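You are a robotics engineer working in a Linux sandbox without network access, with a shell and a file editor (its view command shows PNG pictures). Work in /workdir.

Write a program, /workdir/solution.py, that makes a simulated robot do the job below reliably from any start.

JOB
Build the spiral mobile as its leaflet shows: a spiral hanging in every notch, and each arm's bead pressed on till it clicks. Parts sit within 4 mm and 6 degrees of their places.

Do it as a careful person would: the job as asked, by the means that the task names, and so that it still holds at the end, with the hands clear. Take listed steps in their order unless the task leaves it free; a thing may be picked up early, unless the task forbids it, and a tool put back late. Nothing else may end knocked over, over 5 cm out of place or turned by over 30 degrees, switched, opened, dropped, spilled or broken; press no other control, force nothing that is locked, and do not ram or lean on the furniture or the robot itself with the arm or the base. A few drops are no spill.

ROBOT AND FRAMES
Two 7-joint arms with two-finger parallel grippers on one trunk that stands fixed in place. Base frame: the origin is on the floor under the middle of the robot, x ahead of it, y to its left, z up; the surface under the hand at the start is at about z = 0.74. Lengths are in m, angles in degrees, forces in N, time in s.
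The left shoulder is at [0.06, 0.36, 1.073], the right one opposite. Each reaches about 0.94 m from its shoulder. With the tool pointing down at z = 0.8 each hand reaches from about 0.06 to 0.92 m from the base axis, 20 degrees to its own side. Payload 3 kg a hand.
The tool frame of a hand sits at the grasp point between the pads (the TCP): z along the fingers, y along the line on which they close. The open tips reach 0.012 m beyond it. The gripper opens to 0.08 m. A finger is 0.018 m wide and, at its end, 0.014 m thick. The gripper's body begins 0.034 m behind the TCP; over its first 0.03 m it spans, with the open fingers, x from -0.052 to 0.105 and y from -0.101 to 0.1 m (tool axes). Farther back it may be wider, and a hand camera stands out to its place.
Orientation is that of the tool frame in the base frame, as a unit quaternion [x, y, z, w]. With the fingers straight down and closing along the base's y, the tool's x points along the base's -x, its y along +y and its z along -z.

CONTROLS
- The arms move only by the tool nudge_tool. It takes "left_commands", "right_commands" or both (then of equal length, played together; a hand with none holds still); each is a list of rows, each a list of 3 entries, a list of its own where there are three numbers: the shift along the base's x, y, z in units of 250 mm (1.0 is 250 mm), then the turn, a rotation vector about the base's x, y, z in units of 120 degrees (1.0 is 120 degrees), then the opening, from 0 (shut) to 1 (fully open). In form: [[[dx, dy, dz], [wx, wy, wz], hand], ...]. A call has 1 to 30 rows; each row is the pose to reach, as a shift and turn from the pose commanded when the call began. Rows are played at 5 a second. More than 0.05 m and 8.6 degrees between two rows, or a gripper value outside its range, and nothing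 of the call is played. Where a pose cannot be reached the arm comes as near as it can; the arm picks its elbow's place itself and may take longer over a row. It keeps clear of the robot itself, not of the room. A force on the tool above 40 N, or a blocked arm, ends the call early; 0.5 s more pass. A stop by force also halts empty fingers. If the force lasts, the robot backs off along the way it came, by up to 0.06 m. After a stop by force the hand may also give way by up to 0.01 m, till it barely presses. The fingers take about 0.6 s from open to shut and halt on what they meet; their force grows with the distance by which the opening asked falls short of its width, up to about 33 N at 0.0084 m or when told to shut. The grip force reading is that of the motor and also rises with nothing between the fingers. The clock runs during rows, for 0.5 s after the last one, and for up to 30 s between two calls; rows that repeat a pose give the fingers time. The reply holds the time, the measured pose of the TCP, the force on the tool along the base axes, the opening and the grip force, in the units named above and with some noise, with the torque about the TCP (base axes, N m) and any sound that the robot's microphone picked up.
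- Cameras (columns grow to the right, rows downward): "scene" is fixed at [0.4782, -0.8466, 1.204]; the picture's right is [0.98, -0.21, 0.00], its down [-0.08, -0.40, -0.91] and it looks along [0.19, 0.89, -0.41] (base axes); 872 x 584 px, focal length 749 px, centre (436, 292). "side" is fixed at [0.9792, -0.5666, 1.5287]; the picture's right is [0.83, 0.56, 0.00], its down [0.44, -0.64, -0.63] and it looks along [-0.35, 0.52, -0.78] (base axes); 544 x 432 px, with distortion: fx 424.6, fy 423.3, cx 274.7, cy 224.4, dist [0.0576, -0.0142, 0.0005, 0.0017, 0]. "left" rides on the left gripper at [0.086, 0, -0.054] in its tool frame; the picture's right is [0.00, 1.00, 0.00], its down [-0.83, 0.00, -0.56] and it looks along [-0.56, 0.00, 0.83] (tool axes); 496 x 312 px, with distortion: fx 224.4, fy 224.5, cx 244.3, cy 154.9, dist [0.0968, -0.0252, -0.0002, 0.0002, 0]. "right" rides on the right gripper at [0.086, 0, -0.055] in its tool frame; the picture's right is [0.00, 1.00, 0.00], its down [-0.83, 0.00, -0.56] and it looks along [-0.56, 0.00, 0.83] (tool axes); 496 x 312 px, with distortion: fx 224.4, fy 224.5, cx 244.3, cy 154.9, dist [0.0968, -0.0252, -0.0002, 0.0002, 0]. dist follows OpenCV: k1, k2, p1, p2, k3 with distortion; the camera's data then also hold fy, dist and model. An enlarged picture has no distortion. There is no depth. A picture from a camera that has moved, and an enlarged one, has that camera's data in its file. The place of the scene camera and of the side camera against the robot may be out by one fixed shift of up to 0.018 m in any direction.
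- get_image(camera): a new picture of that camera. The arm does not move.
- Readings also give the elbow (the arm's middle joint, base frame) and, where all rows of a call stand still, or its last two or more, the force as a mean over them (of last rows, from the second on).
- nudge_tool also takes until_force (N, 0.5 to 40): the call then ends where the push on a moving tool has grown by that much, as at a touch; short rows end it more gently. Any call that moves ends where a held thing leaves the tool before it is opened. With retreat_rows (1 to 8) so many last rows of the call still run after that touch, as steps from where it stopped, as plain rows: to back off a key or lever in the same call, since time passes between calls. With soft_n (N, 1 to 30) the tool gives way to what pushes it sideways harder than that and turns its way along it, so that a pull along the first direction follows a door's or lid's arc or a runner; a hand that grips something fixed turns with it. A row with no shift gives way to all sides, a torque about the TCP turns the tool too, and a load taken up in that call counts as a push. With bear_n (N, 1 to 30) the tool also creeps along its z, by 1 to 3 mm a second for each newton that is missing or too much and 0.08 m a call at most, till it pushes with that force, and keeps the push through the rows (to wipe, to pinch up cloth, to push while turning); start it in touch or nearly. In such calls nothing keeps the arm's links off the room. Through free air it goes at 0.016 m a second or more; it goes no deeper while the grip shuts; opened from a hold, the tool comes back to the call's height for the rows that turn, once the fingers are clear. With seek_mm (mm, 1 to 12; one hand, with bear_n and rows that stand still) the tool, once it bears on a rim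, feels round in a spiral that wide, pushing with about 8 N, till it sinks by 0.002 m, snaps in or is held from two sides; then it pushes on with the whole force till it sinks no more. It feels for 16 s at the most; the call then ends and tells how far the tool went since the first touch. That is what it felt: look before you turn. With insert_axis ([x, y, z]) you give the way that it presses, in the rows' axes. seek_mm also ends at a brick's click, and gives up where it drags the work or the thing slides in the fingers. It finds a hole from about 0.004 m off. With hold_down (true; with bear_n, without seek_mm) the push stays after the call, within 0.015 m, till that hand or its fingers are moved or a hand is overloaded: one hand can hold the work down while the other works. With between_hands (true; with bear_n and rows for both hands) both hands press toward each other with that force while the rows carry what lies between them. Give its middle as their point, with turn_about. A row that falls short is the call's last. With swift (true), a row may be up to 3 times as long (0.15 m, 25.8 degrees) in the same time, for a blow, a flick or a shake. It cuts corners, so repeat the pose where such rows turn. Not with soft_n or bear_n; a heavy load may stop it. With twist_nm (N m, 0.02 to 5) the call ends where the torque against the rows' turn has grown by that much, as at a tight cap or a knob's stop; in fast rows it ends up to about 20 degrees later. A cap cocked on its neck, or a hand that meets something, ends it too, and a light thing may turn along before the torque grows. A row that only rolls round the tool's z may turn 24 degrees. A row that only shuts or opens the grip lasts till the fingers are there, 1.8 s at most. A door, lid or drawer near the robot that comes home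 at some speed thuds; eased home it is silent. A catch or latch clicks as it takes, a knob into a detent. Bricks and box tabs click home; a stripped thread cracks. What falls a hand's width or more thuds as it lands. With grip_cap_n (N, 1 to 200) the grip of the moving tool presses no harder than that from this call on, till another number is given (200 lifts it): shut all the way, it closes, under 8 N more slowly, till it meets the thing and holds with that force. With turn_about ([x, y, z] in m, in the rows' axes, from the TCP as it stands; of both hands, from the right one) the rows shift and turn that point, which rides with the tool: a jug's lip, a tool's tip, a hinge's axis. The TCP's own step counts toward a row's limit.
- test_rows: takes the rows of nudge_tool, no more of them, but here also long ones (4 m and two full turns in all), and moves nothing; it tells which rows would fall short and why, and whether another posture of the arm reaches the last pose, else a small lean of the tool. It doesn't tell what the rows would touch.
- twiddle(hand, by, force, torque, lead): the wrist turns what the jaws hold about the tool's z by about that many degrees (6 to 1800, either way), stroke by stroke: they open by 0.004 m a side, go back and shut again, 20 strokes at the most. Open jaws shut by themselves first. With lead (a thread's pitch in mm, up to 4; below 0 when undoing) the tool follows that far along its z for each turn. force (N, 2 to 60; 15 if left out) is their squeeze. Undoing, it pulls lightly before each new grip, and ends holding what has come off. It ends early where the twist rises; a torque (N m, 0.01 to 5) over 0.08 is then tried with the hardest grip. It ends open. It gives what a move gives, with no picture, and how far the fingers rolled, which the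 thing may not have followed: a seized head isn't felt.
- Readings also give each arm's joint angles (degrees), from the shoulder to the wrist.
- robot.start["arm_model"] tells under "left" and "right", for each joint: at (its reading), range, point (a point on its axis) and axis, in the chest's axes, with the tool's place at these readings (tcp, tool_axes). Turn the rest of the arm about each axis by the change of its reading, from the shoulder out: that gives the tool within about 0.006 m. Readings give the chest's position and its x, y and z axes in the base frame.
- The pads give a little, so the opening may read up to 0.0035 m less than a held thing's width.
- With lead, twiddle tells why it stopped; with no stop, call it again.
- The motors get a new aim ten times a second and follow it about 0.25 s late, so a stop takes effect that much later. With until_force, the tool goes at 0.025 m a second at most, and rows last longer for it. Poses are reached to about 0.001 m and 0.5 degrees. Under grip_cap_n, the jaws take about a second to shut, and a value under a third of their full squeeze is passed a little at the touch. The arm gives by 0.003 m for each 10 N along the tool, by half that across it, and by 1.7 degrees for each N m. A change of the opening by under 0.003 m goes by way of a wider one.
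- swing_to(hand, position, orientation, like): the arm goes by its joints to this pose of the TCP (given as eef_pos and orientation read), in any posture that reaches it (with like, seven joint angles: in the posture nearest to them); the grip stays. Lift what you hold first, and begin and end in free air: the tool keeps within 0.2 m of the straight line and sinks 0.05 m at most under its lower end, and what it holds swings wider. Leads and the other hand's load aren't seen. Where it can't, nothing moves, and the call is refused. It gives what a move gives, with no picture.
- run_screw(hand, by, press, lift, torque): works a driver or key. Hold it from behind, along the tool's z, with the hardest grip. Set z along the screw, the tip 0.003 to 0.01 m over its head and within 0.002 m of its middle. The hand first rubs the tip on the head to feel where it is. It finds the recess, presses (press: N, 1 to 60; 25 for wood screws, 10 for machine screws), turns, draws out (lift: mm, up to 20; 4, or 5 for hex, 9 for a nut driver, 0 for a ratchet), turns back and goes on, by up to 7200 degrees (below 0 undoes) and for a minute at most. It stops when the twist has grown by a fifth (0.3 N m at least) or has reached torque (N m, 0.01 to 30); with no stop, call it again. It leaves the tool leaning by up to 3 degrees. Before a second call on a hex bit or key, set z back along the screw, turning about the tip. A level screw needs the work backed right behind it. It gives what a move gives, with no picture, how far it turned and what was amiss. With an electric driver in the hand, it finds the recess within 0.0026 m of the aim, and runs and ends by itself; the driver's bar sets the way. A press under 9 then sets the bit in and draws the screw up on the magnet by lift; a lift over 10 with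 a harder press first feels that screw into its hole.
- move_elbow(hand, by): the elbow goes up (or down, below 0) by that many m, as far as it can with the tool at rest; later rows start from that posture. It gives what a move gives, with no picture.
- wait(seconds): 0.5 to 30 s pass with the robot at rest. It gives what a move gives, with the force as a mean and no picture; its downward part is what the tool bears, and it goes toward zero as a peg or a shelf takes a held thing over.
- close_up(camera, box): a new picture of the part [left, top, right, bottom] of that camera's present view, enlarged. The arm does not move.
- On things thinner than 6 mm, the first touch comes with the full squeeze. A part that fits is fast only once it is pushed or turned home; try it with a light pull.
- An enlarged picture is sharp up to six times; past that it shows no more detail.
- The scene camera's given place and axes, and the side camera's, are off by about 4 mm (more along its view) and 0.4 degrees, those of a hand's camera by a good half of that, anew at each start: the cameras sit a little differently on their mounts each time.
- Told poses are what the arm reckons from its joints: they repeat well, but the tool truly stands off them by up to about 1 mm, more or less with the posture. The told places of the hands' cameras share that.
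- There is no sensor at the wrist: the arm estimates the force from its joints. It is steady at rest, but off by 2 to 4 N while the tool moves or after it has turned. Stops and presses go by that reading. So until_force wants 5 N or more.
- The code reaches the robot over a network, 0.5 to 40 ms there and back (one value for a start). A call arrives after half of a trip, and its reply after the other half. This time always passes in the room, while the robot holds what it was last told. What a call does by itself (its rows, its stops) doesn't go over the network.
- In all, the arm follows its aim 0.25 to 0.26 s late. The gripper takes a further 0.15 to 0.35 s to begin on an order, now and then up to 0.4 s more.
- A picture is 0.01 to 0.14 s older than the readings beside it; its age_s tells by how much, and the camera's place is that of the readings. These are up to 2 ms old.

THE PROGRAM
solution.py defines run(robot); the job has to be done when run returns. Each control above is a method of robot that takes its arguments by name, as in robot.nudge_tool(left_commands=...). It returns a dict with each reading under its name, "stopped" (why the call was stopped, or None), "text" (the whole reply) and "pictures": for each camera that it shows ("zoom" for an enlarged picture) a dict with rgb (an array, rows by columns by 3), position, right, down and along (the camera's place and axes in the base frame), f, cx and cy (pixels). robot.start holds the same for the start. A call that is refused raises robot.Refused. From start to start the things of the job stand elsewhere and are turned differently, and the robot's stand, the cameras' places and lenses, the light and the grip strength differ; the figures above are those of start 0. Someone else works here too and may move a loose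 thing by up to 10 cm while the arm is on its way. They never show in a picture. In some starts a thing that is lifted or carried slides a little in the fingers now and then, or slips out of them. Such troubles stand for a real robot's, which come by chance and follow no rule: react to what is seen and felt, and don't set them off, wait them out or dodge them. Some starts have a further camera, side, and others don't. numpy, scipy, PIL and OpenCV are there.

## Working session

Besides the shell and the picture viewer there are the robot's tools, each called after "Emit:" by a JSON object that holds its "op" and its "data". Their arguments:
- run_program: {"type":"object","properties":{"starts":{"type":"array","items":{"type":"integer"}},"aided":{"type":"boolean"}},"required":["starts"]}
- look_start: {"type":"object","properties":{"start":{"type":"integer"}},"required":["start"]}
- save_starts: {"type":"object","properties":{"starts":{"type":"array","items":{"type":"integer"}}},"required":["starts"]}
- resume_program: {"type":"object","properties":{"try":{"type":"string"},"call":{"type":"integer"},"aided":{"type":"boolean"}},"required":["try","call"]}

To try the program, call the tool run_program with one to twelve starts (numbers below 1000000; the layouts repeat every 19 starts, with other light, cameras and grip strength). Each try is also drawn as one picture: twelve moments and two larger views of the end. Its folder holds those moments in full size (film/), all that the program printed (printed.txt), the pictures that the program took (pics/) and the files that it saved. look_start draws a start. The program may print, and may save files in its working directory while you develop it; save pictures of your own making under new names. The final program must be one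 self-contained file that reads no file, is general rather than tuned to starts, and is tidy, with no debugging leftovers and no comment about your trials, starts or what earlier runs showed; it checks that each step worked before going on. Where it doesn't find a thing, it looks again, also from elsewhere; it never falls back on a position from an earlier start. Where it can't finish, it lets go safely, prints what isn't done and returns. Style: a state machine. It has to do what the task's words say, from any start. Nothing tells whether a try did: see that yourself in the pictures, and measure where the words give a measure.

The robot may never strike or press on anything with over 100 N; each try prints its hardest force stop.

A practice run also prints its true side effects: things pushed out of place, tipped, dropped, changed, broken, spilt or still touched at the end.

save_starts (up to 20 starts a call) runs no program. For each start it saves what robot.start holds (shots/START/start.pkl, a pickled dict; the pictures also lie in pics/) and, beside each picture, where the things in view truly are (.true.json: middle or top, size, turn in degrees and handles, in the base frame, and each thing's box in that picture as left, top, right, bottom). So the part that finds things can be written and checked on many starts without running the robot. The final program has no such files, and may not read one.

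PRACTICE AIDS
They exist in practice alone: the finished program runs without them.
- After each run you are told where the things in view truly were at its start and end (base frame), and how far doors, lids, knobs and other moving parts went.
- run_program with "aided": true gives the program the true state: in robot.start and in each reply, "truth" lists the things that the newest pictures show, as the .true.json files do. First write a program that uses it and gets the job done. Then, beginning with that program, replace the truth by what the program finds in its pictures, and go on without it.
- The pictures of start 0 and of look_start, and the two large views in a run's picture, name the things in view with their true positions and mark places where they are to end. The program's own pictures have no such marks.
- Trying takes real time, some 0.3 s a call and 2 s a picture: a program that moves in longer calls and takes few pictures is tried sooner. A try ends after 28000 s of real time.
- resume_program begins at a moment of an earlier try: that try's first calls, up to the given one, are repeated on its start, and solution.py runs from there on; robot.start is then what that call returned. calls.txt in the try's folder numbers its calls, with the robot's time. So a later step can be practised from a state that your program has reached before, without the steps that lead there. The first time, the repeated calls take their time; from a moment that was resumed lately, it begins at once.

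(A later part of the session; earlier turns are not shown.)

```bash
s=open('/workdir/src/e_plan.py').read()
s=s.replace('''                tips = 0.0125 * np.cos(np.radians(tilt)) + 0.008 * abs(np.sin(np.radians(tilt)))
                place = [*point[:2], max(point[2] + rise, TABLE + tips + 0.001)]
                effort = cost + abs(tilt - tilts[0]) / 10 + abs(wrap(azimuth)) / 150
                ways.append((effort, Pose(place, lean(azimuth, tilt, ahead)), openings))
''','''                R = lean(azimuth, tilt, ahead)
                effort = cost + abs(tilt - tilts[0]) / 10 + abs(wrap(azimuth)) / 150
                ways.append((effort, Pose([*point[:2], max(point[2] + rise, lowest(R))], R), openings))
''')
s=s.replace('''def grasps(''','''def lowest(R):
    """The height of the TCP at which the tips of a tool with these axes just clear the table."""
    return TABLE + 0.001 + np.abs(R[2]) @ [0.008, 0.02, 0.0125]


def grasps(''')
s=s.replace("HOVER = 0.085","HOVER = 0.11").replace("np.arange(0.02, HOVER + 0.1, 0.02)","np.arange(0.02, 0.22, 0.02)")
open('/workdir/src/e_plan.py','w').write(s)
E
cat > dev/tail.py <<'E'


# ======================= dev logging (not part of the final program)
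import time as _time, traceback as _tb, sys as _sys, os as _os, pickle as _pk
np.set_printoptions(precision=4, suppress=True, linewidth=220)
_D = dict(n=0, pic=0, truth=[], t0=_time.time(), link=None)
def log(*a):
    with open('log.txt', 'a') as f: print(*a, file=f)
_print = print
def print(*a): _print(*a); log('!!', *a)
def _where():
    return '<'.join([f.name for f in _tb.extract_stack()[:-2] if f.name not in ('call','play','run','<module>','wrapped','__exit__','_call','_fit_pose','<listcomp>','<genexpr>') and 'solution' in f.filename][::-1][:4])
_call0 = Link.call
def _call(self, control, **k):
    _D['link'] = self
    r = _call0(self, control, **k); _D['n'] += 1
    if r.get('truth'): _D['truth'] = r['truth']
    if control not in ('close_up', 'get_image'):
        h = k.get('hand') or ('left' if 'left_commands' in k else 'right')
        extra = [l for l in r['text'].split('\n') if l and not l.startswith(('left_','right_','time','chest','left joints','right joints','stops so','stopped in'))]
        log(f"[{_D['n']}] t={r['time']:.0f} {control[:5]} {h[0]} {_where()} p={r[h+'_eef_pos']} F={r[h+'_force']} o={r[h+'_opening']} q={[round(a) for a in r[h+'_joint angles']]} {(r['stopped'] or '')[:90]} {[e[:150] for e in extra] or ''}")
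    return r
Link.call = _call
def _draw(view, rows):
    im = (np.clip(view.rgb / np.percentile(view.rgb, 99.5), 0, 1) ** 0.7 * 255).astype('u1')[..., ::-1].copy()
    for r, col in rows:
        for u in view.project(r[:, :3]): cv2.circle(im, tuple(int(a) for a in np.clip(u, -99, 2000) * 16), 13, col, -1, cv2.LINE_AA, 4)
    return im
_fit0 = fit_pose
def _fit_pose(outline, guess, shift, angle, views, hidden=None, pivot=None):
    pose, support = _fit0(outline, guess, shift, angle, views, hidden, pivot)
    w = _where()
    if not w.startswith('find_'):
        _D['pic'] += 1; ims = []
        for v in views:
            r = placed(outline, pose, pose)(np.zeros(6), v)
            keep = (r[:, 15] > 0) & v.shows(r[:, :3]) & ~screened(r[:, :3], v.pose.p, v.screens if hidden is None else np.vstack([v.screens, hidden]))
            ims.append(_draw(v, [(r[keep], (0, 255, 0))])[:312, :496])
        im = np.hstack([cv2.copyMakeBorder(i, 0, 312 - i.shape[0], 0, 496 - i.shape[1], 0) for i in ims])
        t = f"{_D['pic']} {w.split('<')[0]} {support:.2f}"
        cv2.putText(im, t, (3, 13), 0, 0.5, (0, 0, 0), 3); cv2.putText(im, t, (3, 13), 0, 0.5, (0, 255, 255), 1)
        cv2.imwrite(f"f{_D['pic']:03d}.jpg", im, [1, 88])
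        d = (pivot or guess).inverse(); a, b = d * guess, d * pose
        near = sorted(_D['truth'], key=lambda t: min(norm(np.array(t['centre']) - pose(o)) for o in ((0,0,0),(0.06,0,0),(-0.0565,0,0),(0,0,-.015))))[:1]
        tr = ''
        for t in near:
            k = t['name'].split()[-1]; mid = pose({'arm': (0.0605,0,0), 'spiral': (-0.0565,0,0), 'foot': (0,0,-.015)}.get(k, (0,0,0)))
            tr = f"| true {k} err={np.round((mid - t['centre']) * 1000, 1)} yaw={t['yaw']} tilt={t['tilt']}"
        log(f"   fit {_D['pic']} {w} sup={support:.2f} p={pose.p} yaw={pose.yaw:.1f} d={np.round((b.p - a.p) * 1000, 1)} r={np.round(turn_of(b.R @ a.R.T), 1)} {tr}")
        if _os.environ.get('KEEP') or KEEP: _pk.dump(dict(views=[dict(rgb=v.rgb.astype('f2'), p=v.pose.p, R=v.pose.R, f=v.f, c=v.centre, covered=v.covered, screens=v.screens) for v in views], guess=(guess.p, guess.R), pose=(pose.p, pose.R), pivot=pivot and (pivot.p, pivot.R), hidden=hidden, shift=shift, angle=angle, where=w, truth=_D['truth']), open(f"k{_D['pic']:03d}.pkl", 'wb'))
    return pose, support
fit_pose = _fit_pose
KEEP = False
def _wrap(cls, name):
    f = getattr(cls, name)
    def wrapped(self, *a, **k):
        log(f"== {name} {[getattr(x, 'name', x) for x in a if not callable(x)]} real={_time.time() - _D['t0']:.0f}")
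        try: r = f(self, *a, **k)
        except Trouble as e:
            log('   trouble in', name, e); raise
        if name == 'survey':
            log('   place', self.place, 'foot', self.mobile.foot.p, self.mobile.foot.yaw, 'leaflet', self.world.leaflet and self.world.leaflet.pose.p)
            for t in self.world.things: log('     ', t.name, t.middle, round(t.pose.yaw), round(t.merit, 2))
            for h in self.hands: log('   mount', h.mount.p * 1000, turn_of(h.mount.R), h.white)
            _pk.dump(dict(things=[(t.kind, t.pose.p, t.pose.R, t.colour, t.merit) for t in self.world.things], foot=(self.mobile.foot.p, self.mobile.foot.R), leaflet=self.world.leaflet and (self.world.leaflet.pose.p, self.world.leaflet.pose.R), bare=self.world.floor.bare, place=self.place), open('world.pkl', 'wb'))
        if name == 'ring_on': log('   ring off', r and round(r[1] * 1000, 1))
        if name == STOP_AFTER: raise SystemExit
        return r
    setattr(cls, name, wrapped)
STOP_AFTER = None
for _n in ('survey', 'clear', 'set_post', 'set_hub', 'fit_arm', 'hang_inner', 'hang_outer', 'press_bead', 'finish', 'turn_to', 'relay', 'take', 'put_back', 'ring_on', 'let_go'): _wrap(Builder, _n)
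_run0 = run
def run(robot):
    try: _run0(robot)
    except SystemExit: pass
    except Exception: log(_tb.format_exc()); _print(_tb.format_exc()[-600:])
    log('end real', round(_time.time() - _D['t0']), 'calls', _D['n'], 'cpu', round(_time.process_time()))
E
cat > dev/dev.sh <<'E'
#!/bin/bash
# dev.sh [python line appended]
cd /workdir; cat src/*.py dev/tail.py > solution.py; for l in "$@"; do echo "$l" >> solution.py; done; python3 -m py_compile solution.py; python3 -m pyflakes solution.py 2>/dev/null | head
E
chmod +x dev/dev.sh; dev/dev.sh "STOP_AFTER='survey'"; python3 -c "
import sys; sys.path.insert(0,'/workdir'); import solution"
```

```text
[1]  t=186.1 right p=[0.4325, -0.0005, 0.9273] F=[0.2, -3.2, 2.2] M=[-0.24, 0.19, 0.43] o=0.0189 g=38.9 q=[85.7, 17.1, -24.2, 147.8, -125.4, 75.6, -9.3]  
[4]  t=187.6 right p=[0.4353, 0.0006, 0.9273] F=[0.0, -3.6, 0.7] M=[-0.11, 0.04, 0.56] o=0.0189 g=38.7 q=[85.5, 17.3, -24.3, 147.5, -125.7, 75.3, -9.3]  
    L [4.9, 1.5, 8.9]
[6]  t=189.1 right p=[0.4383, 0.0012, 0.9272] F=[0.7, -3.8, 0.1] M=[-0.22, 0.02, 0.59] o=0.0189 g=39.3 q=[85.2, 17.6, -24.4, 147.1, -126.0, 75.1, -9.3]  
    L [4.7, 1.8, 8.9]
[8]  t=190.7 right p=[0.4409, 0.001, 0.9273] F=[-0.5, -3.1, -0.5] M=[-0.08, -0.05, 0.54] o=0.0189 g=38.8 q=[85.0, 17.7, -24.5, 146.9, -126.3, 74.9, -9.2]  
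    L [4.3, 2.3, 8.9]
[10]  t=192.2 right p=[0.4438, 0.0017, 0.9274] F=[0.2, -2.3, 0.4] M=[-0.07, 0.08, 0.48] o=0.0189 g=39.1 q=[84.7, 17.9, -24.6, 146.5, -126.6, 74.6, -9.2]  
    L [4.7, 2.4, 8.4]
[12]  t=193.7 right p=[0.4465, 0.002, 0.9273] F=[-1.5, -1.8, 0.7] M=[-0.26, -0.08, 0.34] o=0.0189 g=38.6 q=[84.5, 18.2, -24.7, 146.1, -127.0, 74.5, -9.1]  ['heard: snap']
    L [5.5, 1.7, 8.0]
[14]  t=195.2 right p=[0.4477, 0.0027, 0.9268] F=[-4.9, -2.7, 1.2] M=[-0.25, 0.05, 0.49] o=0.0189 g=38.9 q=[84.3, 18.4, -24.7, 145.9, -127.1, 74.4, -9.0]  
    L [8.7, 2.6, 8.4]
[16]  t=196.7 right p=[0.4494, 0.0032, 0.9266] F=[-9.1, -3.6, 0.3] M=[-0.24, -0.08, 0.5] o=0.0189 g=38.9 q=[84.1, 18.5, -24.8, 145.7, -127.4, 74.1, -9.1]  
    L [13.0, 3.0, 8.2]
[18]  t=198.3 right p=[0.4508, 0.004, 0.9262] F=[-12.4, -4.8, 0.7] M=[-0.12, -0.12, 0.42] o=0.0189 g=39.2 q=[84.0, 18.7, -24.8, 145.5, -127.5, 73.9, -9.1]  
    L [15.2, 4.5, 8.8]
[20]  t=199.8 right p=[0.4526, 0.0039, 0.9253] F=[-16.0, -5.6, 0.9] M=[-0.22, 0.0, 0.45] o=0.0189 g=39.0 q=[83.7, 18.9, -24.8, 145.3, -128.0, 73.9, -8.5]  
    L [17.8, 4.3, 8.5]
time: 199.8
stops so far: 1, the hardest at 40 N ['stopped', 'text', 'time', 'left_eef_pos', 'left_orientation', 'left_force', 'left_mean force', 'left_moment', 'left_opening', 'left
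20:[12]  t=193.7 right p=[0.4465, 0.002, 0.9273] F=[-1.5, -1ap']
```

```bash
cd /workdir; dev/dev.sh
```

```text
(no output)
```

Emit:
{"op": "run_program", "data": {"starts": [9], "aided": true}}

```text
start 9: the program crashed; ended at 0 s after 0 calls; force stops 0; side effects: none; picture: runs/019_start9/film.png
truly, at the start (base frame, m): mobile foot middle [0.673, -0.001, 0.755], turned -78.0 degrees; mobile post middle [0.657, -0.198, 0.749], turned -90.0 degrees; mobile hub middle [0.504, -0.305, 0.762], turned 156.0 degrees; mobile arm middle [0.662, -0.242, 0.76], turned -86.0 degrees; mobile spiral middle [0.533, 0.125, 0.754], turned -85.0 degrees; mobile spiral middle [0.691, 0.249, 0.754], turned -94.0 degrees; mobile arm middle [0.665, -0.278, 0.76], turned -86.0 degrees; mobile spiral middle [0.703, 0.18, 0.754], turned -86.0 degrees; mobile spiral middle [0.518, 0.195, 0.754], turned -89.0 degrees; mobile arm middle [0.667, -0.314, 0.76], turned -86.0 degrees; mobile spiral middle [0.494, 0.255, 0.754], turned -86.0 degrees; mobile spiral middle [0.699, 0.12, 0.754], turned -90.0 degrees; mobile arm middle [0.669, -0.35, 0.76], turned -86.0 degrees; mobile spiral middle [0.687, 0.335, 0.754], turned -95.0 degrees; mobile spiral middle [0.511, 0.356, 0.754], turned -117.0 degrees; end bead middle [0.478, -0.399, 0.749], turned -167.0 degrees
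truly, at the end (base frame, m): mobile foot middle [0.673, -0.001, 0.755], turned -78.0 degrees; mobile post middle [0.657, -0.198, 0.749], turned -90.0 degrees; mobile hub middle [0.504, -0.305, 0.762], turned 156.0 degrees; mobile arm middle [0.662, -0.242, 0.76], turned -86.0 degrees; mobile spiral middle [0.533, 0.125, 0.754], turned -85.0 degrees; mobile spiral middle [0.691, 0.249, 0.754], turned -94.0 degrees; mobile arm middle [0.665, -0.278, 0.76], turned -86.0 degrees; mobile spiral middle [0.703, 0.18, 0.754], turned -86.0 degrees; mobile spiral middle [0.518, 0.195, 0.754], turned -89.0 degrees; mobile arm middle [0.667, -0.314, 0.76], turned -86.0 degrees; mobile spiral middle [0.494, 0.255, 0.754], turned -86.0 degrees; mobile spiral middle [0.699, 0.12, 0.754], turned -90.0 degrees; mobile arm middle [0.669, -0.35, 0.76], turned -86.0 degrees; mobile spiral middle [0.687, 0.335, 0.754], turned -95.0 degrees; mobile spiral middle [0.511, 0.356, 0.754], turned -117.0 degrees; end bead middle [0.478, -0.399, 0.749], turned -167.0 degrees
Traceback (most recent call last):
  File "solution.py", line 1965, in run
    try: _run0(robot)
         ~~~~~^^^^^^^
  File "solution.py", line 1891, in run
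    Builder(robot).run()
    ~~~~~~~~~~~~~~~~~~^^
  File "solution.py", line 1880, in run
    steps[state](left[0])
    ~~~~~~~~~~~~^^^^^^^^^
  File "solution.py", line 1948, in wrapped
    log(f"== {name} {[getattr(x, 'name', x) for x in a if not callable(x)]} real={_time.time() - _D['t0']:.0f}")
    ~~~^^^^^^^^^^^^^^^^^^^^^^^^^^^^^^^^^^^^^^^^^^^^^^^^^^^^^^^^^^^^^^^^^^^^^^^^^^^^^^^^^^^^^^^^^^^^^^^^^^^^^^^^^
  File "solution.py", line 1899, in log
    with open('log.txt', 'a') as f: print(*a, file=f)
                                    ~~~~~^^^^^^^^^^^^
TypeError: print() got an unexpected keyword argument 'file'

During handling of the above exception, another exception occurred:

Traceback (most recent call last):
  File "solution.py", line 1967, in run
    except Exception: log(_tb.format_exc()); _print(_tb.format_exc()[-600:])
                      ~~~^^^^^^^^^^^^^^^^^^
  File "solution.py", line 1899, in log
    with open('log.txt', 'a') as f: print(*a, file=f)
                                    ~~~~~^^^^^^^^^^^^
TypeError: print() got an unexpected keyword argument 'file'
```

```bash
cd /workdir; sed -i "s/with open('log.txt', 'a') as f: print(\*a, file=f)/with open('log.txt', 'a') as f: _print(*a, file=f)/" dev/tail.py; dev/dev.sh; wc -l src/* solution.py
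```

```text
   113 src/a_head.py
   202 src/b_fit.py
    92 src/c_shapes.py
   209 src/d_find.py
   328 src/e_plan.py
   195 src/f_hand.py
    92 src/g_world.py
   298 src/h_work.py
   362 src/i_steps.py
  1968 solution.py
  3859 total
```

Emit:
{"op": "run_program", "data": {"starts": [9], "aided": true}}

```text
start 9: the program ran to its end; ended at 1253 s after 927 calls; force stops 0; side effects: none; picture: runs/020_start9/film.png
truly, at the start (base frame, m): mobile foot middle [0.673, -0.001, 0.755], turned -78.0 degrees; mobile post middle [0.657, -0.198, 0.749], turned -90.0 degrees; mobile hub middle [0.504, -0.305, 0.762], turned 156.0 degrees; mobile arm middle [0.662, -0.242, 0.76], turned -86.0 degrees; mobile spiral middle [0.533, 0.125, 0.754], turned -85.0 degrees; mobile spiral middle [0.691, 0.249, 0.754], turned -94.0 degrees; mobile arm middle [0.665, -0.278, 0.76], turned -86.0 degrees; mobile spiral middle [0.703, 0.18, 0.754], turned -86.0 degrees; mobile spiral middle [0.518, 0.195, 0.754], turned -89.0 degrees; mobile arm middle [0.667, -0.314, 0.76], turned -86.0 degrees; mobile spiral middle [0.494, 0.255, 0.754], turned -86.0 degrees; mobile spiral middle [0.699, 0.12, 0.754], turned -90.0 degrees; mobile arm middle [0.669, -0.35, 0.76], turned -86.0 degrees; mobile spiral middle [0.687, 0.335, 0.754], turned -95.0 degrees; mobile spiral middle [0.511, 0.356, 0.754], turned -117.0 degrees; end bead middle [0.478, -0.399, 0.749], turned -167.0 degrees
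truly, at the end (base frame, m): mobile foot middle [0.702, -0.077, 0.755], turned -1.0 degrees; mobile post middle [0.702, -0.077, 0.835], turned -90.0 degrees; mobile hub middle [0.702, -0.077, 0.926], turned -89.0 degrees; mobile arm middle [0.771, -0.076, 0.931], turned 90.0 degrees; mobile spiral middle [0.703, -0.134, 0.866], turned 2.0 degrees; mobile spiral middle [0.8, -0.075, 0.864], turned 92.0 degrees; mobile arm middle [0.704, -0.145, 0.931], turned 1.0 degrees; mobile spiral middle [0.758, -0.076, 0.866], turned 90.0 degrees; mobile spiral middle [0.7, 0.022, 0.864], turned -179.0 degrees; mobile arm middle [0.631, -0.079, 0.931], turned -89.0 degrees; mobile spiral middle [0.643, -0.078, 0.866], turned -88.0 degrees; mobile spiral middle [0.601, -0.079, 0.864], turned -88.0 degrees; mobile arm middle [0.7, -0.008, 0.931], turned -180.0 degrees; mobile spiral middle [0.701, -0.021, 0.866], turned -179.0 degrees; mobile spiral middle [0.704, -0.174, 0.864], turned 2.0 degrees; end bead middle [0.478, -0.399, 0.749], turned -167.0 degrees
Trouble with the beads: the left hand finds no clear way.
Trouble with the beads: the left hand finds no clear way.
Trouble with the beads: the left hand finds no clear way.
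Trouble with the beads: the left hand finds no clear way.
Trouble with the beads: the left hand finds no clear way.
Trouble with the beads: the left hand finds no clear way.
Not done: the beads; standing the mobile upright.
```

```bash
cd /workdir; L=runs/020_start9/log.txt; grep -v "^\[" $L | cut -c1-200 | sed -n 1,110p
```

```text
== survey [None] real=0
   place [ 0.7  -0.09  0.77] foot [ 0.6731 -0.0008  0.77  ] 5.6574078428181584 leaflet [0.8274 0.0016 0.74  ]
      purple spiral [0.5113 0.3572 0.754 ] -27 0.72
      orange spiral [0.6884 0.3366 0.754 ] -5 0.92
      green bead [ 0.4783 -0.3992  0.747 ] 0 0.72
      arm [ 0.6692 -0.3505  0.76  ] 4 0.78
      arm [ 0.6668 -0.3146  0.76  ] 4 0.9
      orange spiral [0.7035 0.1803 0.754 ] 4 0.75
      post [ 0.6572 -0.1979  0.749 ] 0 0.67
      hub [ 0.5042 -0.3053  0.762 ] 66 0.72
      arm [ 0.6624 -0.2432  0.76  ] 4 0.63
      arm [ 0.6646 -0.2793  0.76  ] 4 0.59
      orange spiral [0.4937 0.2554 0.754 ] 4 0.65
      orange spiral [0.5337 0.1253 0.754 ] 5 0.77
      yellow spiral [0.7003 0.1198 0.754 ] 0 0.68
      green spiral [0.6913 0.2487 0.754 ] -4 0.49
      blue spiral [0.5179 0.1949 0.754 ] 2 0.63
      blue bead [ 0.6286 -0.1214  0.747 ] 0 0.67
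      yellow bead [ 0.5168 -0.1754  0.747 ] 0 0.65
      purple bead [ 0.5855 -0.1401  0.747 ] 0 0.59
   mount [-0.3333 -1.5645  0.8206] [0.0247 0.0592 0.0734] [1.3411 1.2564 1.1401]
   mount [ 0.5686  0.2683 -2.9953] [-0.027  -0.0376 -0.0472] [1.1748 1.1784 1.088 ]
== clear ['blue bead'] real=25
== relay ['blue bead'] real=25
== take ['right', 'blue bead', False] real=25
   fit 1 close_in<take<relay<clear sup=0.79 p=[ 0.6289 -0.1214  0.747 ] yaw=0.0 d=[ 0.1 -0.1  0. ] r=[0. 0. 0.] | true post err=[-28.1  76.6  -2. ] yaw=-90.0 tilt=90
== clear ['purple bead'] real=40
== relay ['purple bead'] real=40
== take ['right', 'purple bead', False] real=40
   fit 2 close_in<take<relay<clear sup=0.83 p=[ 0.5851 -0.1406  0.747 ] yaw=0.0 d=[-0.1 -0.6  0. ] r=[0. 0. 0.] | true post err=[-71.9  57.4  -2. ] yaw=-90.0 tilt=90
== set_post [None] real=58
   fit 3 view_socket<set_post sup=0.98 p=[ 0.674  -0.0003  0.77  ] yaw=11.8 d=[0.9 0.4 0. ] r=[0.  0.  6.2] | true foot err=[1.  0.7 0. ] yaw=-78.0 tilt=0
== take ['right', 'post', True] real=61
   fit 4 close_in<take<fetch<set_post sup=0.65 p=[ 0.6573 -0.1972  0.749 ] yaw=0.0 d=[ 0.  -0.1  0.5] r=[-0.  0.  0.] | true post err=[ 0.3  0.8 -0. ] yaw=-90.0 tilt=90
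   fit 5 inspect<set_post sup=0.91 p=[ 0.6735 -0.0006  0.8949] yaw=-78.1 d=[-0.3  0.4  0.5] r=[ 0.  -0.2 -0.1] | true post err=[ 0.5  1.4 -0.1] yaw=-168.0 tilt=0
== set_hub [None] real=89
== take ['right', 'hub', True] real=89
   fit 6 close_in<take<fetch<set_hub sup=0.69 p=[ 0.5041 -0.3046  0.762 ] yaw=-24.3 d=[0.  0.3 0. ] r=[ 0.   0.  -0.5] | true hub err=[0.1 0.4 0. ] yaw=156.0 tilt=0
   fit 7 inspect<set_hub sup=0.56 p=[ 0.7006 -0.0886  0.9855] yaw=11.9 d=[-0.8  0.   0.6] r=[-0.1 -0.2 -0. ] | true hub err=[ 0.6 -0.6 -0.5] yaw=-168.0 tilt=0
   fit 8 set_hub sup=0.56 p=[ 0.6948 -0.0726  0.8348] yaw=10.6 d=[-1.6 17.1 -0.2] r=[ 0.2 -0.4 -1.2] | true post err=[-0.2 -0.6 -0.2] yaw=-168.0 tilt=0
== fit_arm [0] real=123
== turn_to [-90] real=123
   fit 9 view_hub<grip_hub<turn_to<fetch sup=0.72 p=[ 0.6956 -0.0726  0.9259] yaw=-79.5 d=[-0.1  1.5  0.1] r=[ 0.3  0.1 -0.1] | true hub err=[ 0.6 -0.6 -0.1] yaw=-169.0 tilt=0
   fit 10 view_hub<grip_hub<turn_to<fetch sup=0.49 p=[ 0.6966 -0.0736  0.77  ] yaw=10.6 d=[ 1.  -1.5  0. ] r=[0. 0. 0.] | true foot err=[ 1.6 -1.6  0. ] yaw=-78.0 tilt=0
   fit 11 view_hub<turn_to<fetch<fit_arm sup=0.69 p=[ 0.6952 -0.0727  0.926 ] yaw=-90.7 d=[ 0.5 -0.1  0. ] r=[0.1 0.3 0.2] | true hub err=[ 0.2 -0.7  0. ] yaw=179.0 tilt=0
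   fit 12 view_hub<turn_to<fetch<fit_arm sup=0.49 p=[ 0.6963 -0.0743  0.77  ] yaw=10.6 d=[ 0.6 -2.3  0. ] r=[0. 0. 0.] | true foot err=[ 1.3 -2.3  0. ] yaw=-89.0 tilt=0
== take ['right', 'arm', True] real=137
   fit 13 close_in<take<fetch<fit_arm sup=0.98 p=[ 0.6024 -0.2474  0.76  ] yaw=3.9 d=[0.2 0.2 0. ] r=[ 0.  0. -0.] | true arm err=[-0.3  0.8  0. ] yaw=-86.0 tilt=90
   fit 14 inspect<fit_arm sup=0.80 p=[ 0.6938 -0.2245  1.0033] yaw=89.4 d=[ 0.9 -0.2 -0.7] r=[0.  0.  0.2] | true arm err=[ 0.5 -1.   0.5] yaw=-1.0 tilt=90
   fit 15 fit_arm sup=0.84 p=[ 0.6951 -0.0716  0.9257] yaw=-90.6 d=[-1.1 -0.1 -0.3] r=[-0.8  0.7  0.1] | true hub err=[ 0.1  0.4 -0.3] yaw=179.0 tilt=0
   fit 16 watch_hub<fit_arm sup=0.74 p=[ 0.6975 -0.0715  0.9257] yaw=-90.3 d=[-0.2  2.4  0. ] r=[ 0.8 -0.9  0.3] | true hub err=[ 2.5  0.5 -0.3] yaw=179.0 tilt=0
   fit 17 watch_hub<fit_arm sup=0.74 p=[ 0.6972 -0.0721  0.9257] yaw=-90.5 d=[0.4 2.2 0. ] r=[ 0.9 -0.9  0.1] | true hub err=[ 2.2 -0.1 -0.3] yaw=179.0 tilt=0
   fit 18 watch_hub<fit_arm sup=0.74 p=[ 0.697  -0.0716  0.9257] yaw=-90.6 d=[-0.6  2.2  0. ] r=[ 0.8 -1.   0. ] | true hub err=[ 3.   0.4 -0.3] yaw=179.0 tilt=0
   fit 19 view_arm<fit_arm sup=0.98 p=[ 0.695  -0.2013  0.928 ] yaw=90.0 d=[ 1.5 -1.8  1.9] r=[0.  0.8 0.6] | true arm err=[ 1.   0.1 -0.1] yaw=-1.0 tilt=92
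== fit_arm [3] real=170
== turn_to [-360] real=171
   fit 20 view_hub<grip_hub<turn_to<fetch sup=0.79 p=[ 0.6947 -0.0712  0.9257] yaw=-90.3 d=[-0.6  0.1 -0. ] r=[0.1 0.4 0.3] | true hub err=[-0.3  0.8 -0.3] yaw=179.0 tilt=0
   fit 21 view_hub<grip_hub<turn_to<fetch sup=0.40 p=[ 0.6928 -0.0721  0.77  ] yaw=10.6 d=[-2.4  0.6  0. ] r=[0. 0. 0.] | true foot err=[-2.2 -0.1  0. ] yaw=-89.0 tilt=0
   fit 22 view_hub<turn_to<fetch<fit_arm sup=0.68 p=[ 0.6961 -0.0731  0.9261] yaw=0.8 d=[ 0.8 -0.8  0.1] r=[-0.   0.  -0.3] | true hub err=[ 0.1 -0.1  0.1] yaw=-89.0 tilt=0
   fit 23 view_hub<turn_to<fetch<fit_arm sup=0.48 p=[ 0.6979 -0.0753  0.77  ] yaw=10.6 d=[ 2.  -3.5  0. ] r=[0. 0. 0.] | true foot err=[ 1.9 -2.3  0. ] yaw=-2.0 tilt=0
== take ['right', 'arm', True] real=188
   fit 24 close_in<take<fetch<fit_arm sup=0.98 p=[ 0.6048 -0.2834  0.76  ] yaw=3.9 d=[0.2 0.  0. ] r=[0. 0. 0.] | true arm err=[ 0.1 -0.3 -0. ] yaw=-86.0 tilt=90
   fit 25 inspect<fit_arm sup=0.65 p=[ 0.6983 -0.225   1.0045] yaw=90.7 d=[ 1.1 -0.  -0.5] r=[ 0.   0.1 -0.1] | true arm err=[ 0.6 -1.5  0.2] yaw=1.0 tilt=90
   fit 26 fit_arm sup=0.58 p=[ 0.6958 -0.072   0.926 ] yaw=-0.2 d=[-0.3  1.  -0.1] r=[ 0.4 -0.7 -1. ] | true hub err=[-0.2  1.  -0. ] yaw=-89.0 tilt=0
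   fit 27 watch_hub<fit_arm sup=0.69 p=[ 0.6977 -0.0719  0.926 ] yaw=0.8 d=[ 1.9  0.2 -0. ] r=[-0.6  0.7  1. ] | true hub err=[ 1.7  1.1 -0. ] yaw=-89.0 tilt=0
   fit 28 watch_hub<fit_arm sup=0.69 p=[ 0.6972 -0.0714  0.926 ] yaw=0.1 d=[ 1.4  0.7 -0. ] r=[-0.6  0.5  0.3] | true hub err=[ 2.2  0.6 -0. ] yaw=-90.0 tilt=0
   fit 29 watch_hub<fit_arm sup=0.71 p=[ 0.6978 -0.0691  0.926 ] yaw=-0.1 d=[ 2.4  2.4 -0. ] r=[-0.8  0.4  0.1] | true hub err=[ 1.8  0.9 -0. ] yaw=-91.0 tilt=1
   fit 30 watch_hub<fit_arm sup=0.72 p=[ 0.6978 -0.0683  0.9259] yaw=-0.1 d=[ 1.9  1.  -0. ] r=[-0.8  0.2  0.1] | true hub err=[ 1.8  0.7 -0.1] yaw=-91.0 tilt=1
   fit 31 view_arm<fit_arm sup=0.97 p=[ 0.6959 -0.2018  0.928 ] yaw=90.2 d=[-2.4 -0.5  0.3] r=[0.  0.  0.4] | true arm err=[ 0.7 -0.4  0. ] yaw=0.0 tilt=92
== fit_arm [2] real=215
== turn_to [-270] real=215
   fit 32 view_hub<grip_hub<turn_to<fetch sup=0.68 p=[ 0.6951 -0.0722  0.926 ] yaw=-1.0 d=[-0.9 -3.7  0.1] r=[ 0.2 -0.2 -0.8] | true hub err=[ 0.1  0.8 -0. ] yaw=-91.0 tilt=0
   fit 33 view_hub<grip_hub<turn_to<fetch sup=0.47 p=[ 0.6938 -0.073   0.77  ] yaw=10.6 d=[-1.6 -0.5  0. ] r=[0. 0. 0.] | true foot err=[-2.2  0.   0. ] yaw=-2.0 tilt=0
   fit 34 view_hub<turn_to<fetch<fit_arm sup=0.64 p=[ 0.6954 -0.0713  0.9261] yaw=90.6 d=[ 1.  -0.2  0.1] r=[ 0.2  0.  -0.3] | true hub err=[ 0.4 -0.3  0.1] yaw=1.0 tilt=0
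   fit 35 view_hub<turn_to<fetch<fit_arm sup=0.49 p=[ 0.6966 -0.0728  0.77  ] yaw=10.6 d=[ 1.2 -0.8  0. ] r=[0. 0. 0.] | true foot err=[ 1.6 -1.8  0. ] yaw=89.0 tilt=0
== take ['right', 'arm', True] real=235
   fit 36 close_in<take<fetch<fit_arm sup=1.00 p=[ 0.6074 -0.3191  0.76  ] yaw=3.8 d=[0.1 0.1 0. ] r=[ 0.   0.  -0.1] | true arm err=[-0.3  0.  -0. ] yaw=-86.0 tilt=90
   fit 37 inspect<fit_arm sup=0.65 p=[ 0.6965 -0.2229  1.0044] yaw=90.4 d=[ 0.8  0.5 -0.7] r=[-0.  -0.1  0. ] | true arm err=[ 0.  -1.4  0.5] yaw=0.0 tilt=90
   fit 38 fit_arm sup=0.71 p=[ 0.6956 -0.0716  0.9263] yaw=90.3 d=[-0.4 -0.2  0.2] r=[ 1.3 -0.6 -0.3] | true hub err=[ 0.6 -0.6  0.3] yaw=1.0 tilt=0
   fit 39 watch_hub<fit_arm sup=0.71 p=[ 0.6974 -0.0699  0.9262] yaw=90.4 d=[ 1.7 -1.8 -0. ] r=[-1.   1.   0.1] | true hub err=[2.4 1.1 0.2] yaw=1.0 tilt=0
   fit 40 watch_hub<fit_arm sup=0.71 p=[ 0.6973 -0.0684  0.9262] yaw=89.8 d=[ 3.2 -1.7 -0. ] r=[-1.2  1.2 -0.5] | true hub err=[2.3 0.6 0.2] yaw=-1.0 tilt=1
   fit 41 watch_hub<fit_arm sup=0.73 p=[ 0.6976 -0.0664  0.9262] yaw=89.8 d=[ 3.8 -2.  -0. ] r=[-1.3  1.7 -0.5] | true hub err=[2.6 0.6 0.2] yaw=-1.0 tilt=2
   fit 42 watch_hub<fit_arm sup=0.69 p=[ 0.6977 -0.065   0.9262] yaw=89.8 d=[ 3.1 -1.9 -0. ] r=[-1.3  1.7 -0.5] | true hub err=[2.7 1.  0.2] yaw=-1.0 tilt=2
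   fit 43 view_arm<fit_arm sup=0.97 p=[ 0.696  -0.202   0.9274] yaw=90.4 d=[-4.3  0.6 -0. ] r=[-0.  -0.   0.2] | true arm err=[ 0.6  0.4 -0.3] yaw=0.0 tilt=92
== fit_arm [1] real=270
== turn_to [-180] real=270
   fit 44 view_hub<grip_hub<turn_to<fetch sup=0.68 p=[ 0.6948 -0.0701  0.9262] yaw=89.2 d=[-3.3  1.  -0.1] r=[-1.5  0.  -1.1] | true hub err=[-0.2  0.9  0.2] yaw=-1.0 tilt=0
   fit 45 view_hub<grip_hub<turn_to<fetch sup=0.44 p=[ 0.6936 -0.0708  0.77  ] yaw=10.6 d=[-1.4  1.7  0. ] r=[0. 0. 0.] | true foot err=[-1.4  0.2  0. ] yaw=89.0 tilt=0
   fit 46 view_hub<turn_to<fetch<fit_arm sup=0.64 p=[ 0.6958 -0.0719  0.9261] yaw=-179.3 d=[-0.5 -0.4  0.1] r=[ 0.  -0.1 -0.1] | true hub err=[ 0.8 -0.9  0.1] yaw=91.0 tilt=0
   fit 47 view_hub<turn_to<fetch<fit_arm sup=0.49 p=[ 0.6966 -0.0733  0.77  ] yaw=10.6 d=[ 1.1 -1.3  0. ] r=[0. 0. 0.] | true foot err=[ 1.6 -1.3  0. ] yaw=179.0 tilt=0
== take ['right', 'arm', True] real=290
   fit 48 close_in<take<fetch<fit_arm sup=0.99 p=[ 0.6098 -0.355   0.76  ] yaw=3.8 d=[0.2 0.  0. ] r=[0.  0.  0.1] | true arm err=[0.2 0.  0. ] yaw=-86.0 tilt=90
   fit 49 inspect<fit_arm sup=0.66 p=[ 0.6971 -0.2242  1.0054] yaw=90.6 d=[ 0.9 -0.1 -1.2] r=[-0.   0.6 -0.2] | true arm err=[ 0.4 -1.7  0.5] yaw=1.0 tilt=89
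   fit 50 fit_arm sup=0.73 p=[ 0.696  -0.0708  0.9258] yaw=-179.1 d=[-0.3 -1.1 -0.2] r=[-1.2 -0.3  0.3] | true hub err=[ 1.   0.2 -0.2] yaw=91.0 tilt=0
   fit 51 watch_hub<fit_arm sup=0.68 p=[ 0.6981 -0.0714  0.9259] yaw=-178.8 d=[-2.1  0.7  0.1] r=[1.1 0.9 0.3] | true hub err=[ 3.1 -0.4 -0.1] yaw=91.0 tilt=0
   fit 52 watch_hub<fit_arm sup=0.69 p=[ 0.6983 -0.071   0.9259] yaw=-179.1 d=[-2.3  0.3  0. ] r=[1.  0.6 0. ] | true hub err=[ 2.3 -0.  -0.1] yaw=90.0 tilt=0
   fit 53 watch_hub<fit_arm sup=0.71 p=[ 0.6981 -0.0703  0.9258] yaw=-178.9 d=[-2.  -0.1  0. ] r=[1.2 0.7 0.2] | true hub err=[ 2.1  0.7 -0.2] yaw=91.0 tilt=0
   fit 54 view_arm<fit_arm sup=0.98 p=[ 0.6979 -0.2003  0.9278] yaw=90.9 d=[0.4 0.2 1.9] r=[0.  0.7 0. ] | true arm err=[-0.1  0.1 -1.2] yaw=0.0 tilt=92
== hang_inner [0] real=320
== take ['left', 'orange spiral', True] real=320
   fit 55 close_in<take<fetch<hang sup=0.91 p=[0.7617 0.1844 0.7542] yaw=4.8 d=[-0.  -0.2  0.2] r=[-0.  1.  0.] | true spiral err=[ 2.4 -0.3  1.3] yaw=-86.0 tilt=90
== turn_to [180] real=336
   fit 56 inspect<come_to_arm<hang<hang_inner sup=0.85 p=[ 0.501  -0.0728  0.9633] yaw=-51.3 d=[-1.8  0.5  0. ] r=[0.2 1.1 0.6] | true spiral err=[-1.2  0.4  0.8] yaw=-89.0 tilt=1
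   fit 57 view_arm<come_to_arm<hang<hang_inner sup=0.78 p=[ 0.5663 -0.0738  0.9287] yaw=0.5 d=[ 1.1 -2.  -0.8] r=[-0.   0.1 -0.4] | true arm err=[ 0.8 -1.3 -1.2] yaw=-90.0 tilt=92
   fit 58 view_arm<hang<hang_inner sup=0.68 p=[ 0.5653 -0.074   0.9284] yaw=0.7 d=[ 0.  -2.1 -1.1] r=[-0.  -0.3 -0.2] | true arm err=[-0.3 -0.2 -0.1] yaw=-90.0 tilt=92
== ring_on [[<<run_path>.View object at 0x7fdbf8112530>, <<run_path>.View object at 0x7fdbf8111770>], 'inner'] real=368
   fit 59 ring_on<hang<hang_inner sup=0.54 p=[ 0.6381 -0.0733  0.9227] yaw=20.2 d=[ 0.4 -0.2 -1.9] r=[-1.4  0.5  0.2] | true spiral err=[-0.4 -1.5  0.2] yaw=-90.0 tilt=1
   ring off 2.3
== hang_inner [3] real=369
== turn_to [-90] real=369
```

View /workdir/runs/020_start9/film.png

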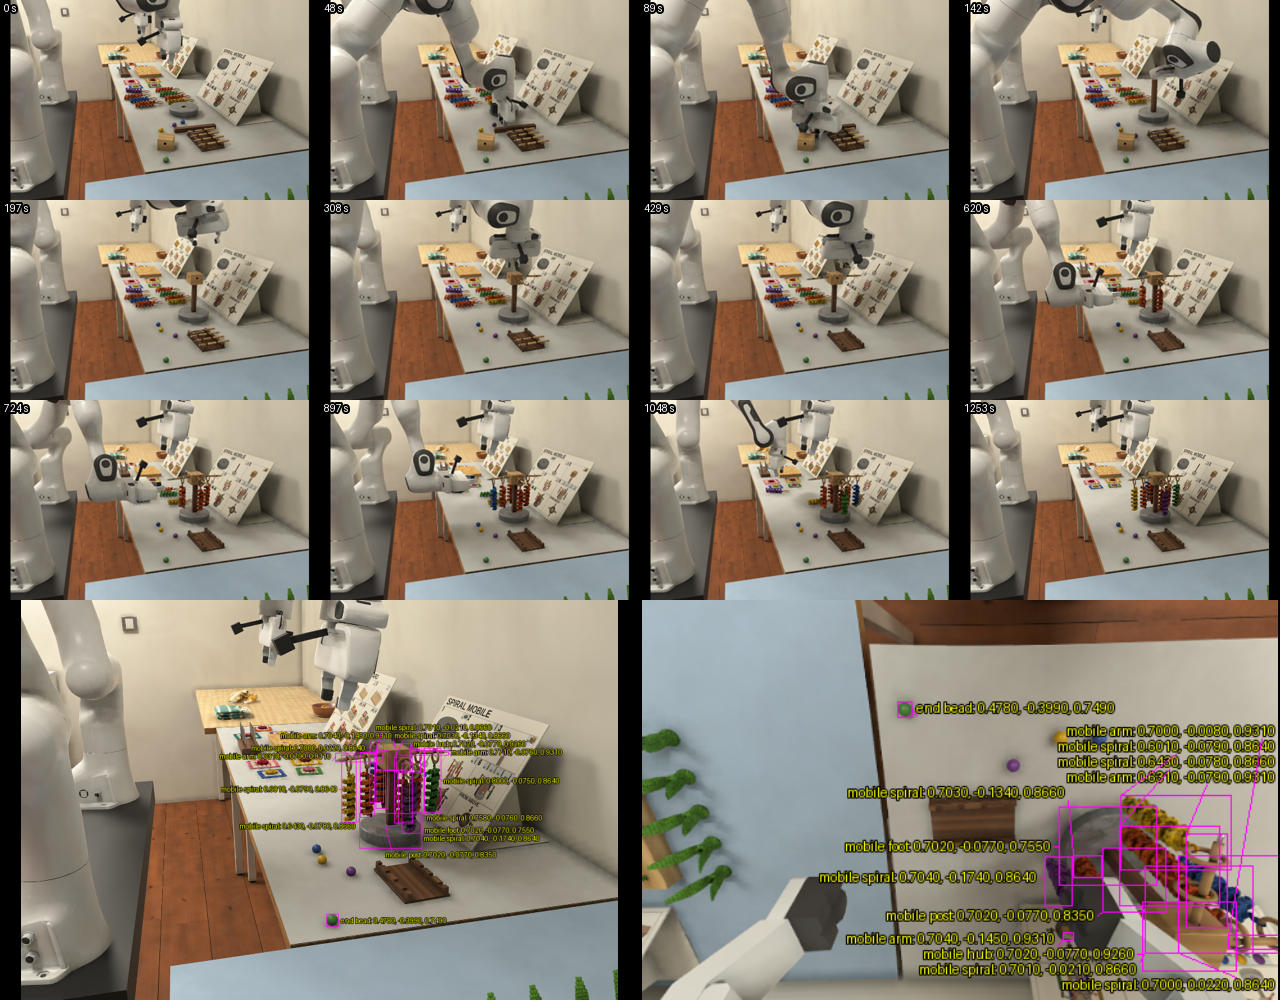

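```bash
cd /workdir; L=runs/020_start9/log.txt; grep "ring off\|end real" $L | tr '\n' ' '; echo; grep "^\[" $L | grep "set_post" | cut -c1-230 | sed -n 1,40p | cut -d' ' -f1,2,5- | tail -22; grep -n "press_bead \[" $L | head -1; grep -A14 "press_bead \[" $L | head -24 | cut -c1-220
```

```text
   ring off 2.3    ring off 1.5    ring off 2.3    ring off 3.4    ring off 1.0    ring off 0.8    ring off 0.8    ring off 0.3 end real 867 calls 927 cpu 36 
[71] t=94 grip<view_socket<set_post p=[0.5599, -0.2398, 0.8637] F=[-0.9, 0.0, 1.3] o=0.08 q=[15, 14, -1, 135, 0, 31, -32]  
[82] t=105 grip<take<fetch<set_post p=[0.6269, -0.1976, 0.866] F=[-1.6, -1.0, -1.8] o=0.0296 q=[8, 23, 2, 128, -70, 6, -102]  
[87] t=113 grip<take<fetch<set_post p=[0.6273, -0.1976, 0.7566] F=[0.2, -0.1, 0.1] o=0.0172 q=[12, 40, -2, 114, -107, 4, -63]  
[89] t=116 step<travel<travel<set_post p=[0.6264, -0.1974, 0.8252] F=[1.1, -0.2, -0.2] o=0.0172 q=[11, 29, -2, 123, -81, 4, -90]  
[90] t=117 swing<travel<travel<set_post p=[0.697, -0.2025, 0.9466] F=[-0.6, 0.0, -0.6] o=0.0172 q=[8, 20, 2, 119, -66, 12, -93]  
[91] t=119 swing<travel<travel<set_post p=[0.7215, -0.1979, 0.9498] F=[0.5, 0.4, 0.9] o=0.0172 q=[11, 24, 3, 108, -7, 34, -108]  
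[92] t=121 swing<travel<travel<set_post p=[0.6924, -0.0587, 0.9939] F=[1.8, -0.8, 3.2] o=0.0172 q=[10, 29, 8, 96, 49, 57, -122]  
[93] t=122 swing<travel<travel<set_post p=[0.6751, -0.0082, 0.9256] F=[0.7, -1.7, 2.5] o=0.0172 q=[10, 40, 10, 92, 66, 64, -125]  
[98] t=126 step<go<lower_home<set_post p=[0.6756, -0.0087, 0.8929] F=[1.5, -0.6, 4.4] o=0.0172 q=[10, 44, 10, 91, 66, 62, -128]  
[99] t=129 step<lower_home<set_post p=[0.6755, -0.0082, 0.8645] F=[-0.4, -0.3, -0.3] o=0.0172 q=[10, 47, 11, 90, 66, 62, -129] stopped in row 11 (right hand): the force on the tool changed by as much as was asked; the 
[100] t=130 step<draw_foot<set_post p=[0.6755, -0.0081, 0.8677] F=[-0.1, 0.2, -2.0] o=0.0172 q=[9, 46, 11, 90, 66, 62, -129]  
[101] t=135 step<draw_foot<set_post p=[0.7016, -0.0978, 0.8693] F=[-1.5, 6.4, 1.1] o=0.0172 q=[3, 47, 8, 88, 62, 70, -130]  
[102] t=136 step<draw_foot<set_post p=[0.7014, -0.0969, 0.8692] F=[-0.5, 3.3, 1.6] o=0.0172 q=[3, 47, 8, 88, 62, 69, -130]  
[103] t=138 grip<set_post p=[0.7009, -0.0965, 0.8691] F=[1.3, 0.0, -1.6] o=0.0454 q=[3, 47, 8, 89, 62, 69, -130]  
[104] t=139 step<set_post p=[0.7125, -0.1495, 0.8955] F=[1.1, 1.0, -0.9] o=0.0454 q=[-1, 45, 7, 88, 59, 74, -129]  
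970:== press_bead [2] real=858
== press_bead [2] real=858
== take ['left', 'yellow bead', True] real=858
[923] t=1242 nudge l grip<take<fetch<press_bead p=[0.5064, -0.0794, 0.9211] F=[1.0, 1.4, -0.5] o=0.08 q=[50, 30, 10, 124, -119, 81, -25]  
   trouble in take the left hand finds no clear way
   trouble in press_bead the left hand finds no clear way
!! Trouble with the beads: the left hand finds no clear way.
== press_bead [2] real=859
== take ['left', 'yellow bead', True] real=859
   trouble in take the left hand finds no clear way
   trouble in press_bead the left hand finds no clear way
!! Trouble with the beads: the left hand finds no clear way.
== press_bead [2] real=860
== take ['left', 'yellow bead', True] real=860
   trouble in take the left hand finds no clear way
   trouble in press_bead the left hand finds no clear way
!! Trouble with the beads: the left hand finds no clear way.
== press_bead [2] real=860
== take ['left', 'yellow bead', True] real=860
   trouble in take the left hand finds no clear way
   trouble in press_bead the left hand finds no clear way
!! Trouble with the beads: the left hand finds no clear way.
== press_bead [2] real=861
== take ['left', 'yellow bead', True] real=861
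   trouble in take the left hand finds no clear way
```

```bash
cd /workdir; cat > dev/fits.py <<'E'
import sys,glob,cv2,numpy as np
run=glob.glob(f'/workdir/runs/{sys.argv[1]}*')[0]; ims=[]
for n in sys.argv[2:]:
    im=cv2.imread(f'{run}/f{int(n):03d}.jpg'); ims+=[im[:,i:i+496] for i in range(0,im.shape[1],496)]
while len(ims)%3: ims.append(ims[0]*0)
cv2.imwrite('/tmp/m.png',np.vstack([np.hstack(ims[i:i+3]) for i in range(0,len(ims),3)]))
E
python3 dev/fits.py 020_start9 5 7 8 21 26 57 59
```

```text
(no output)
```

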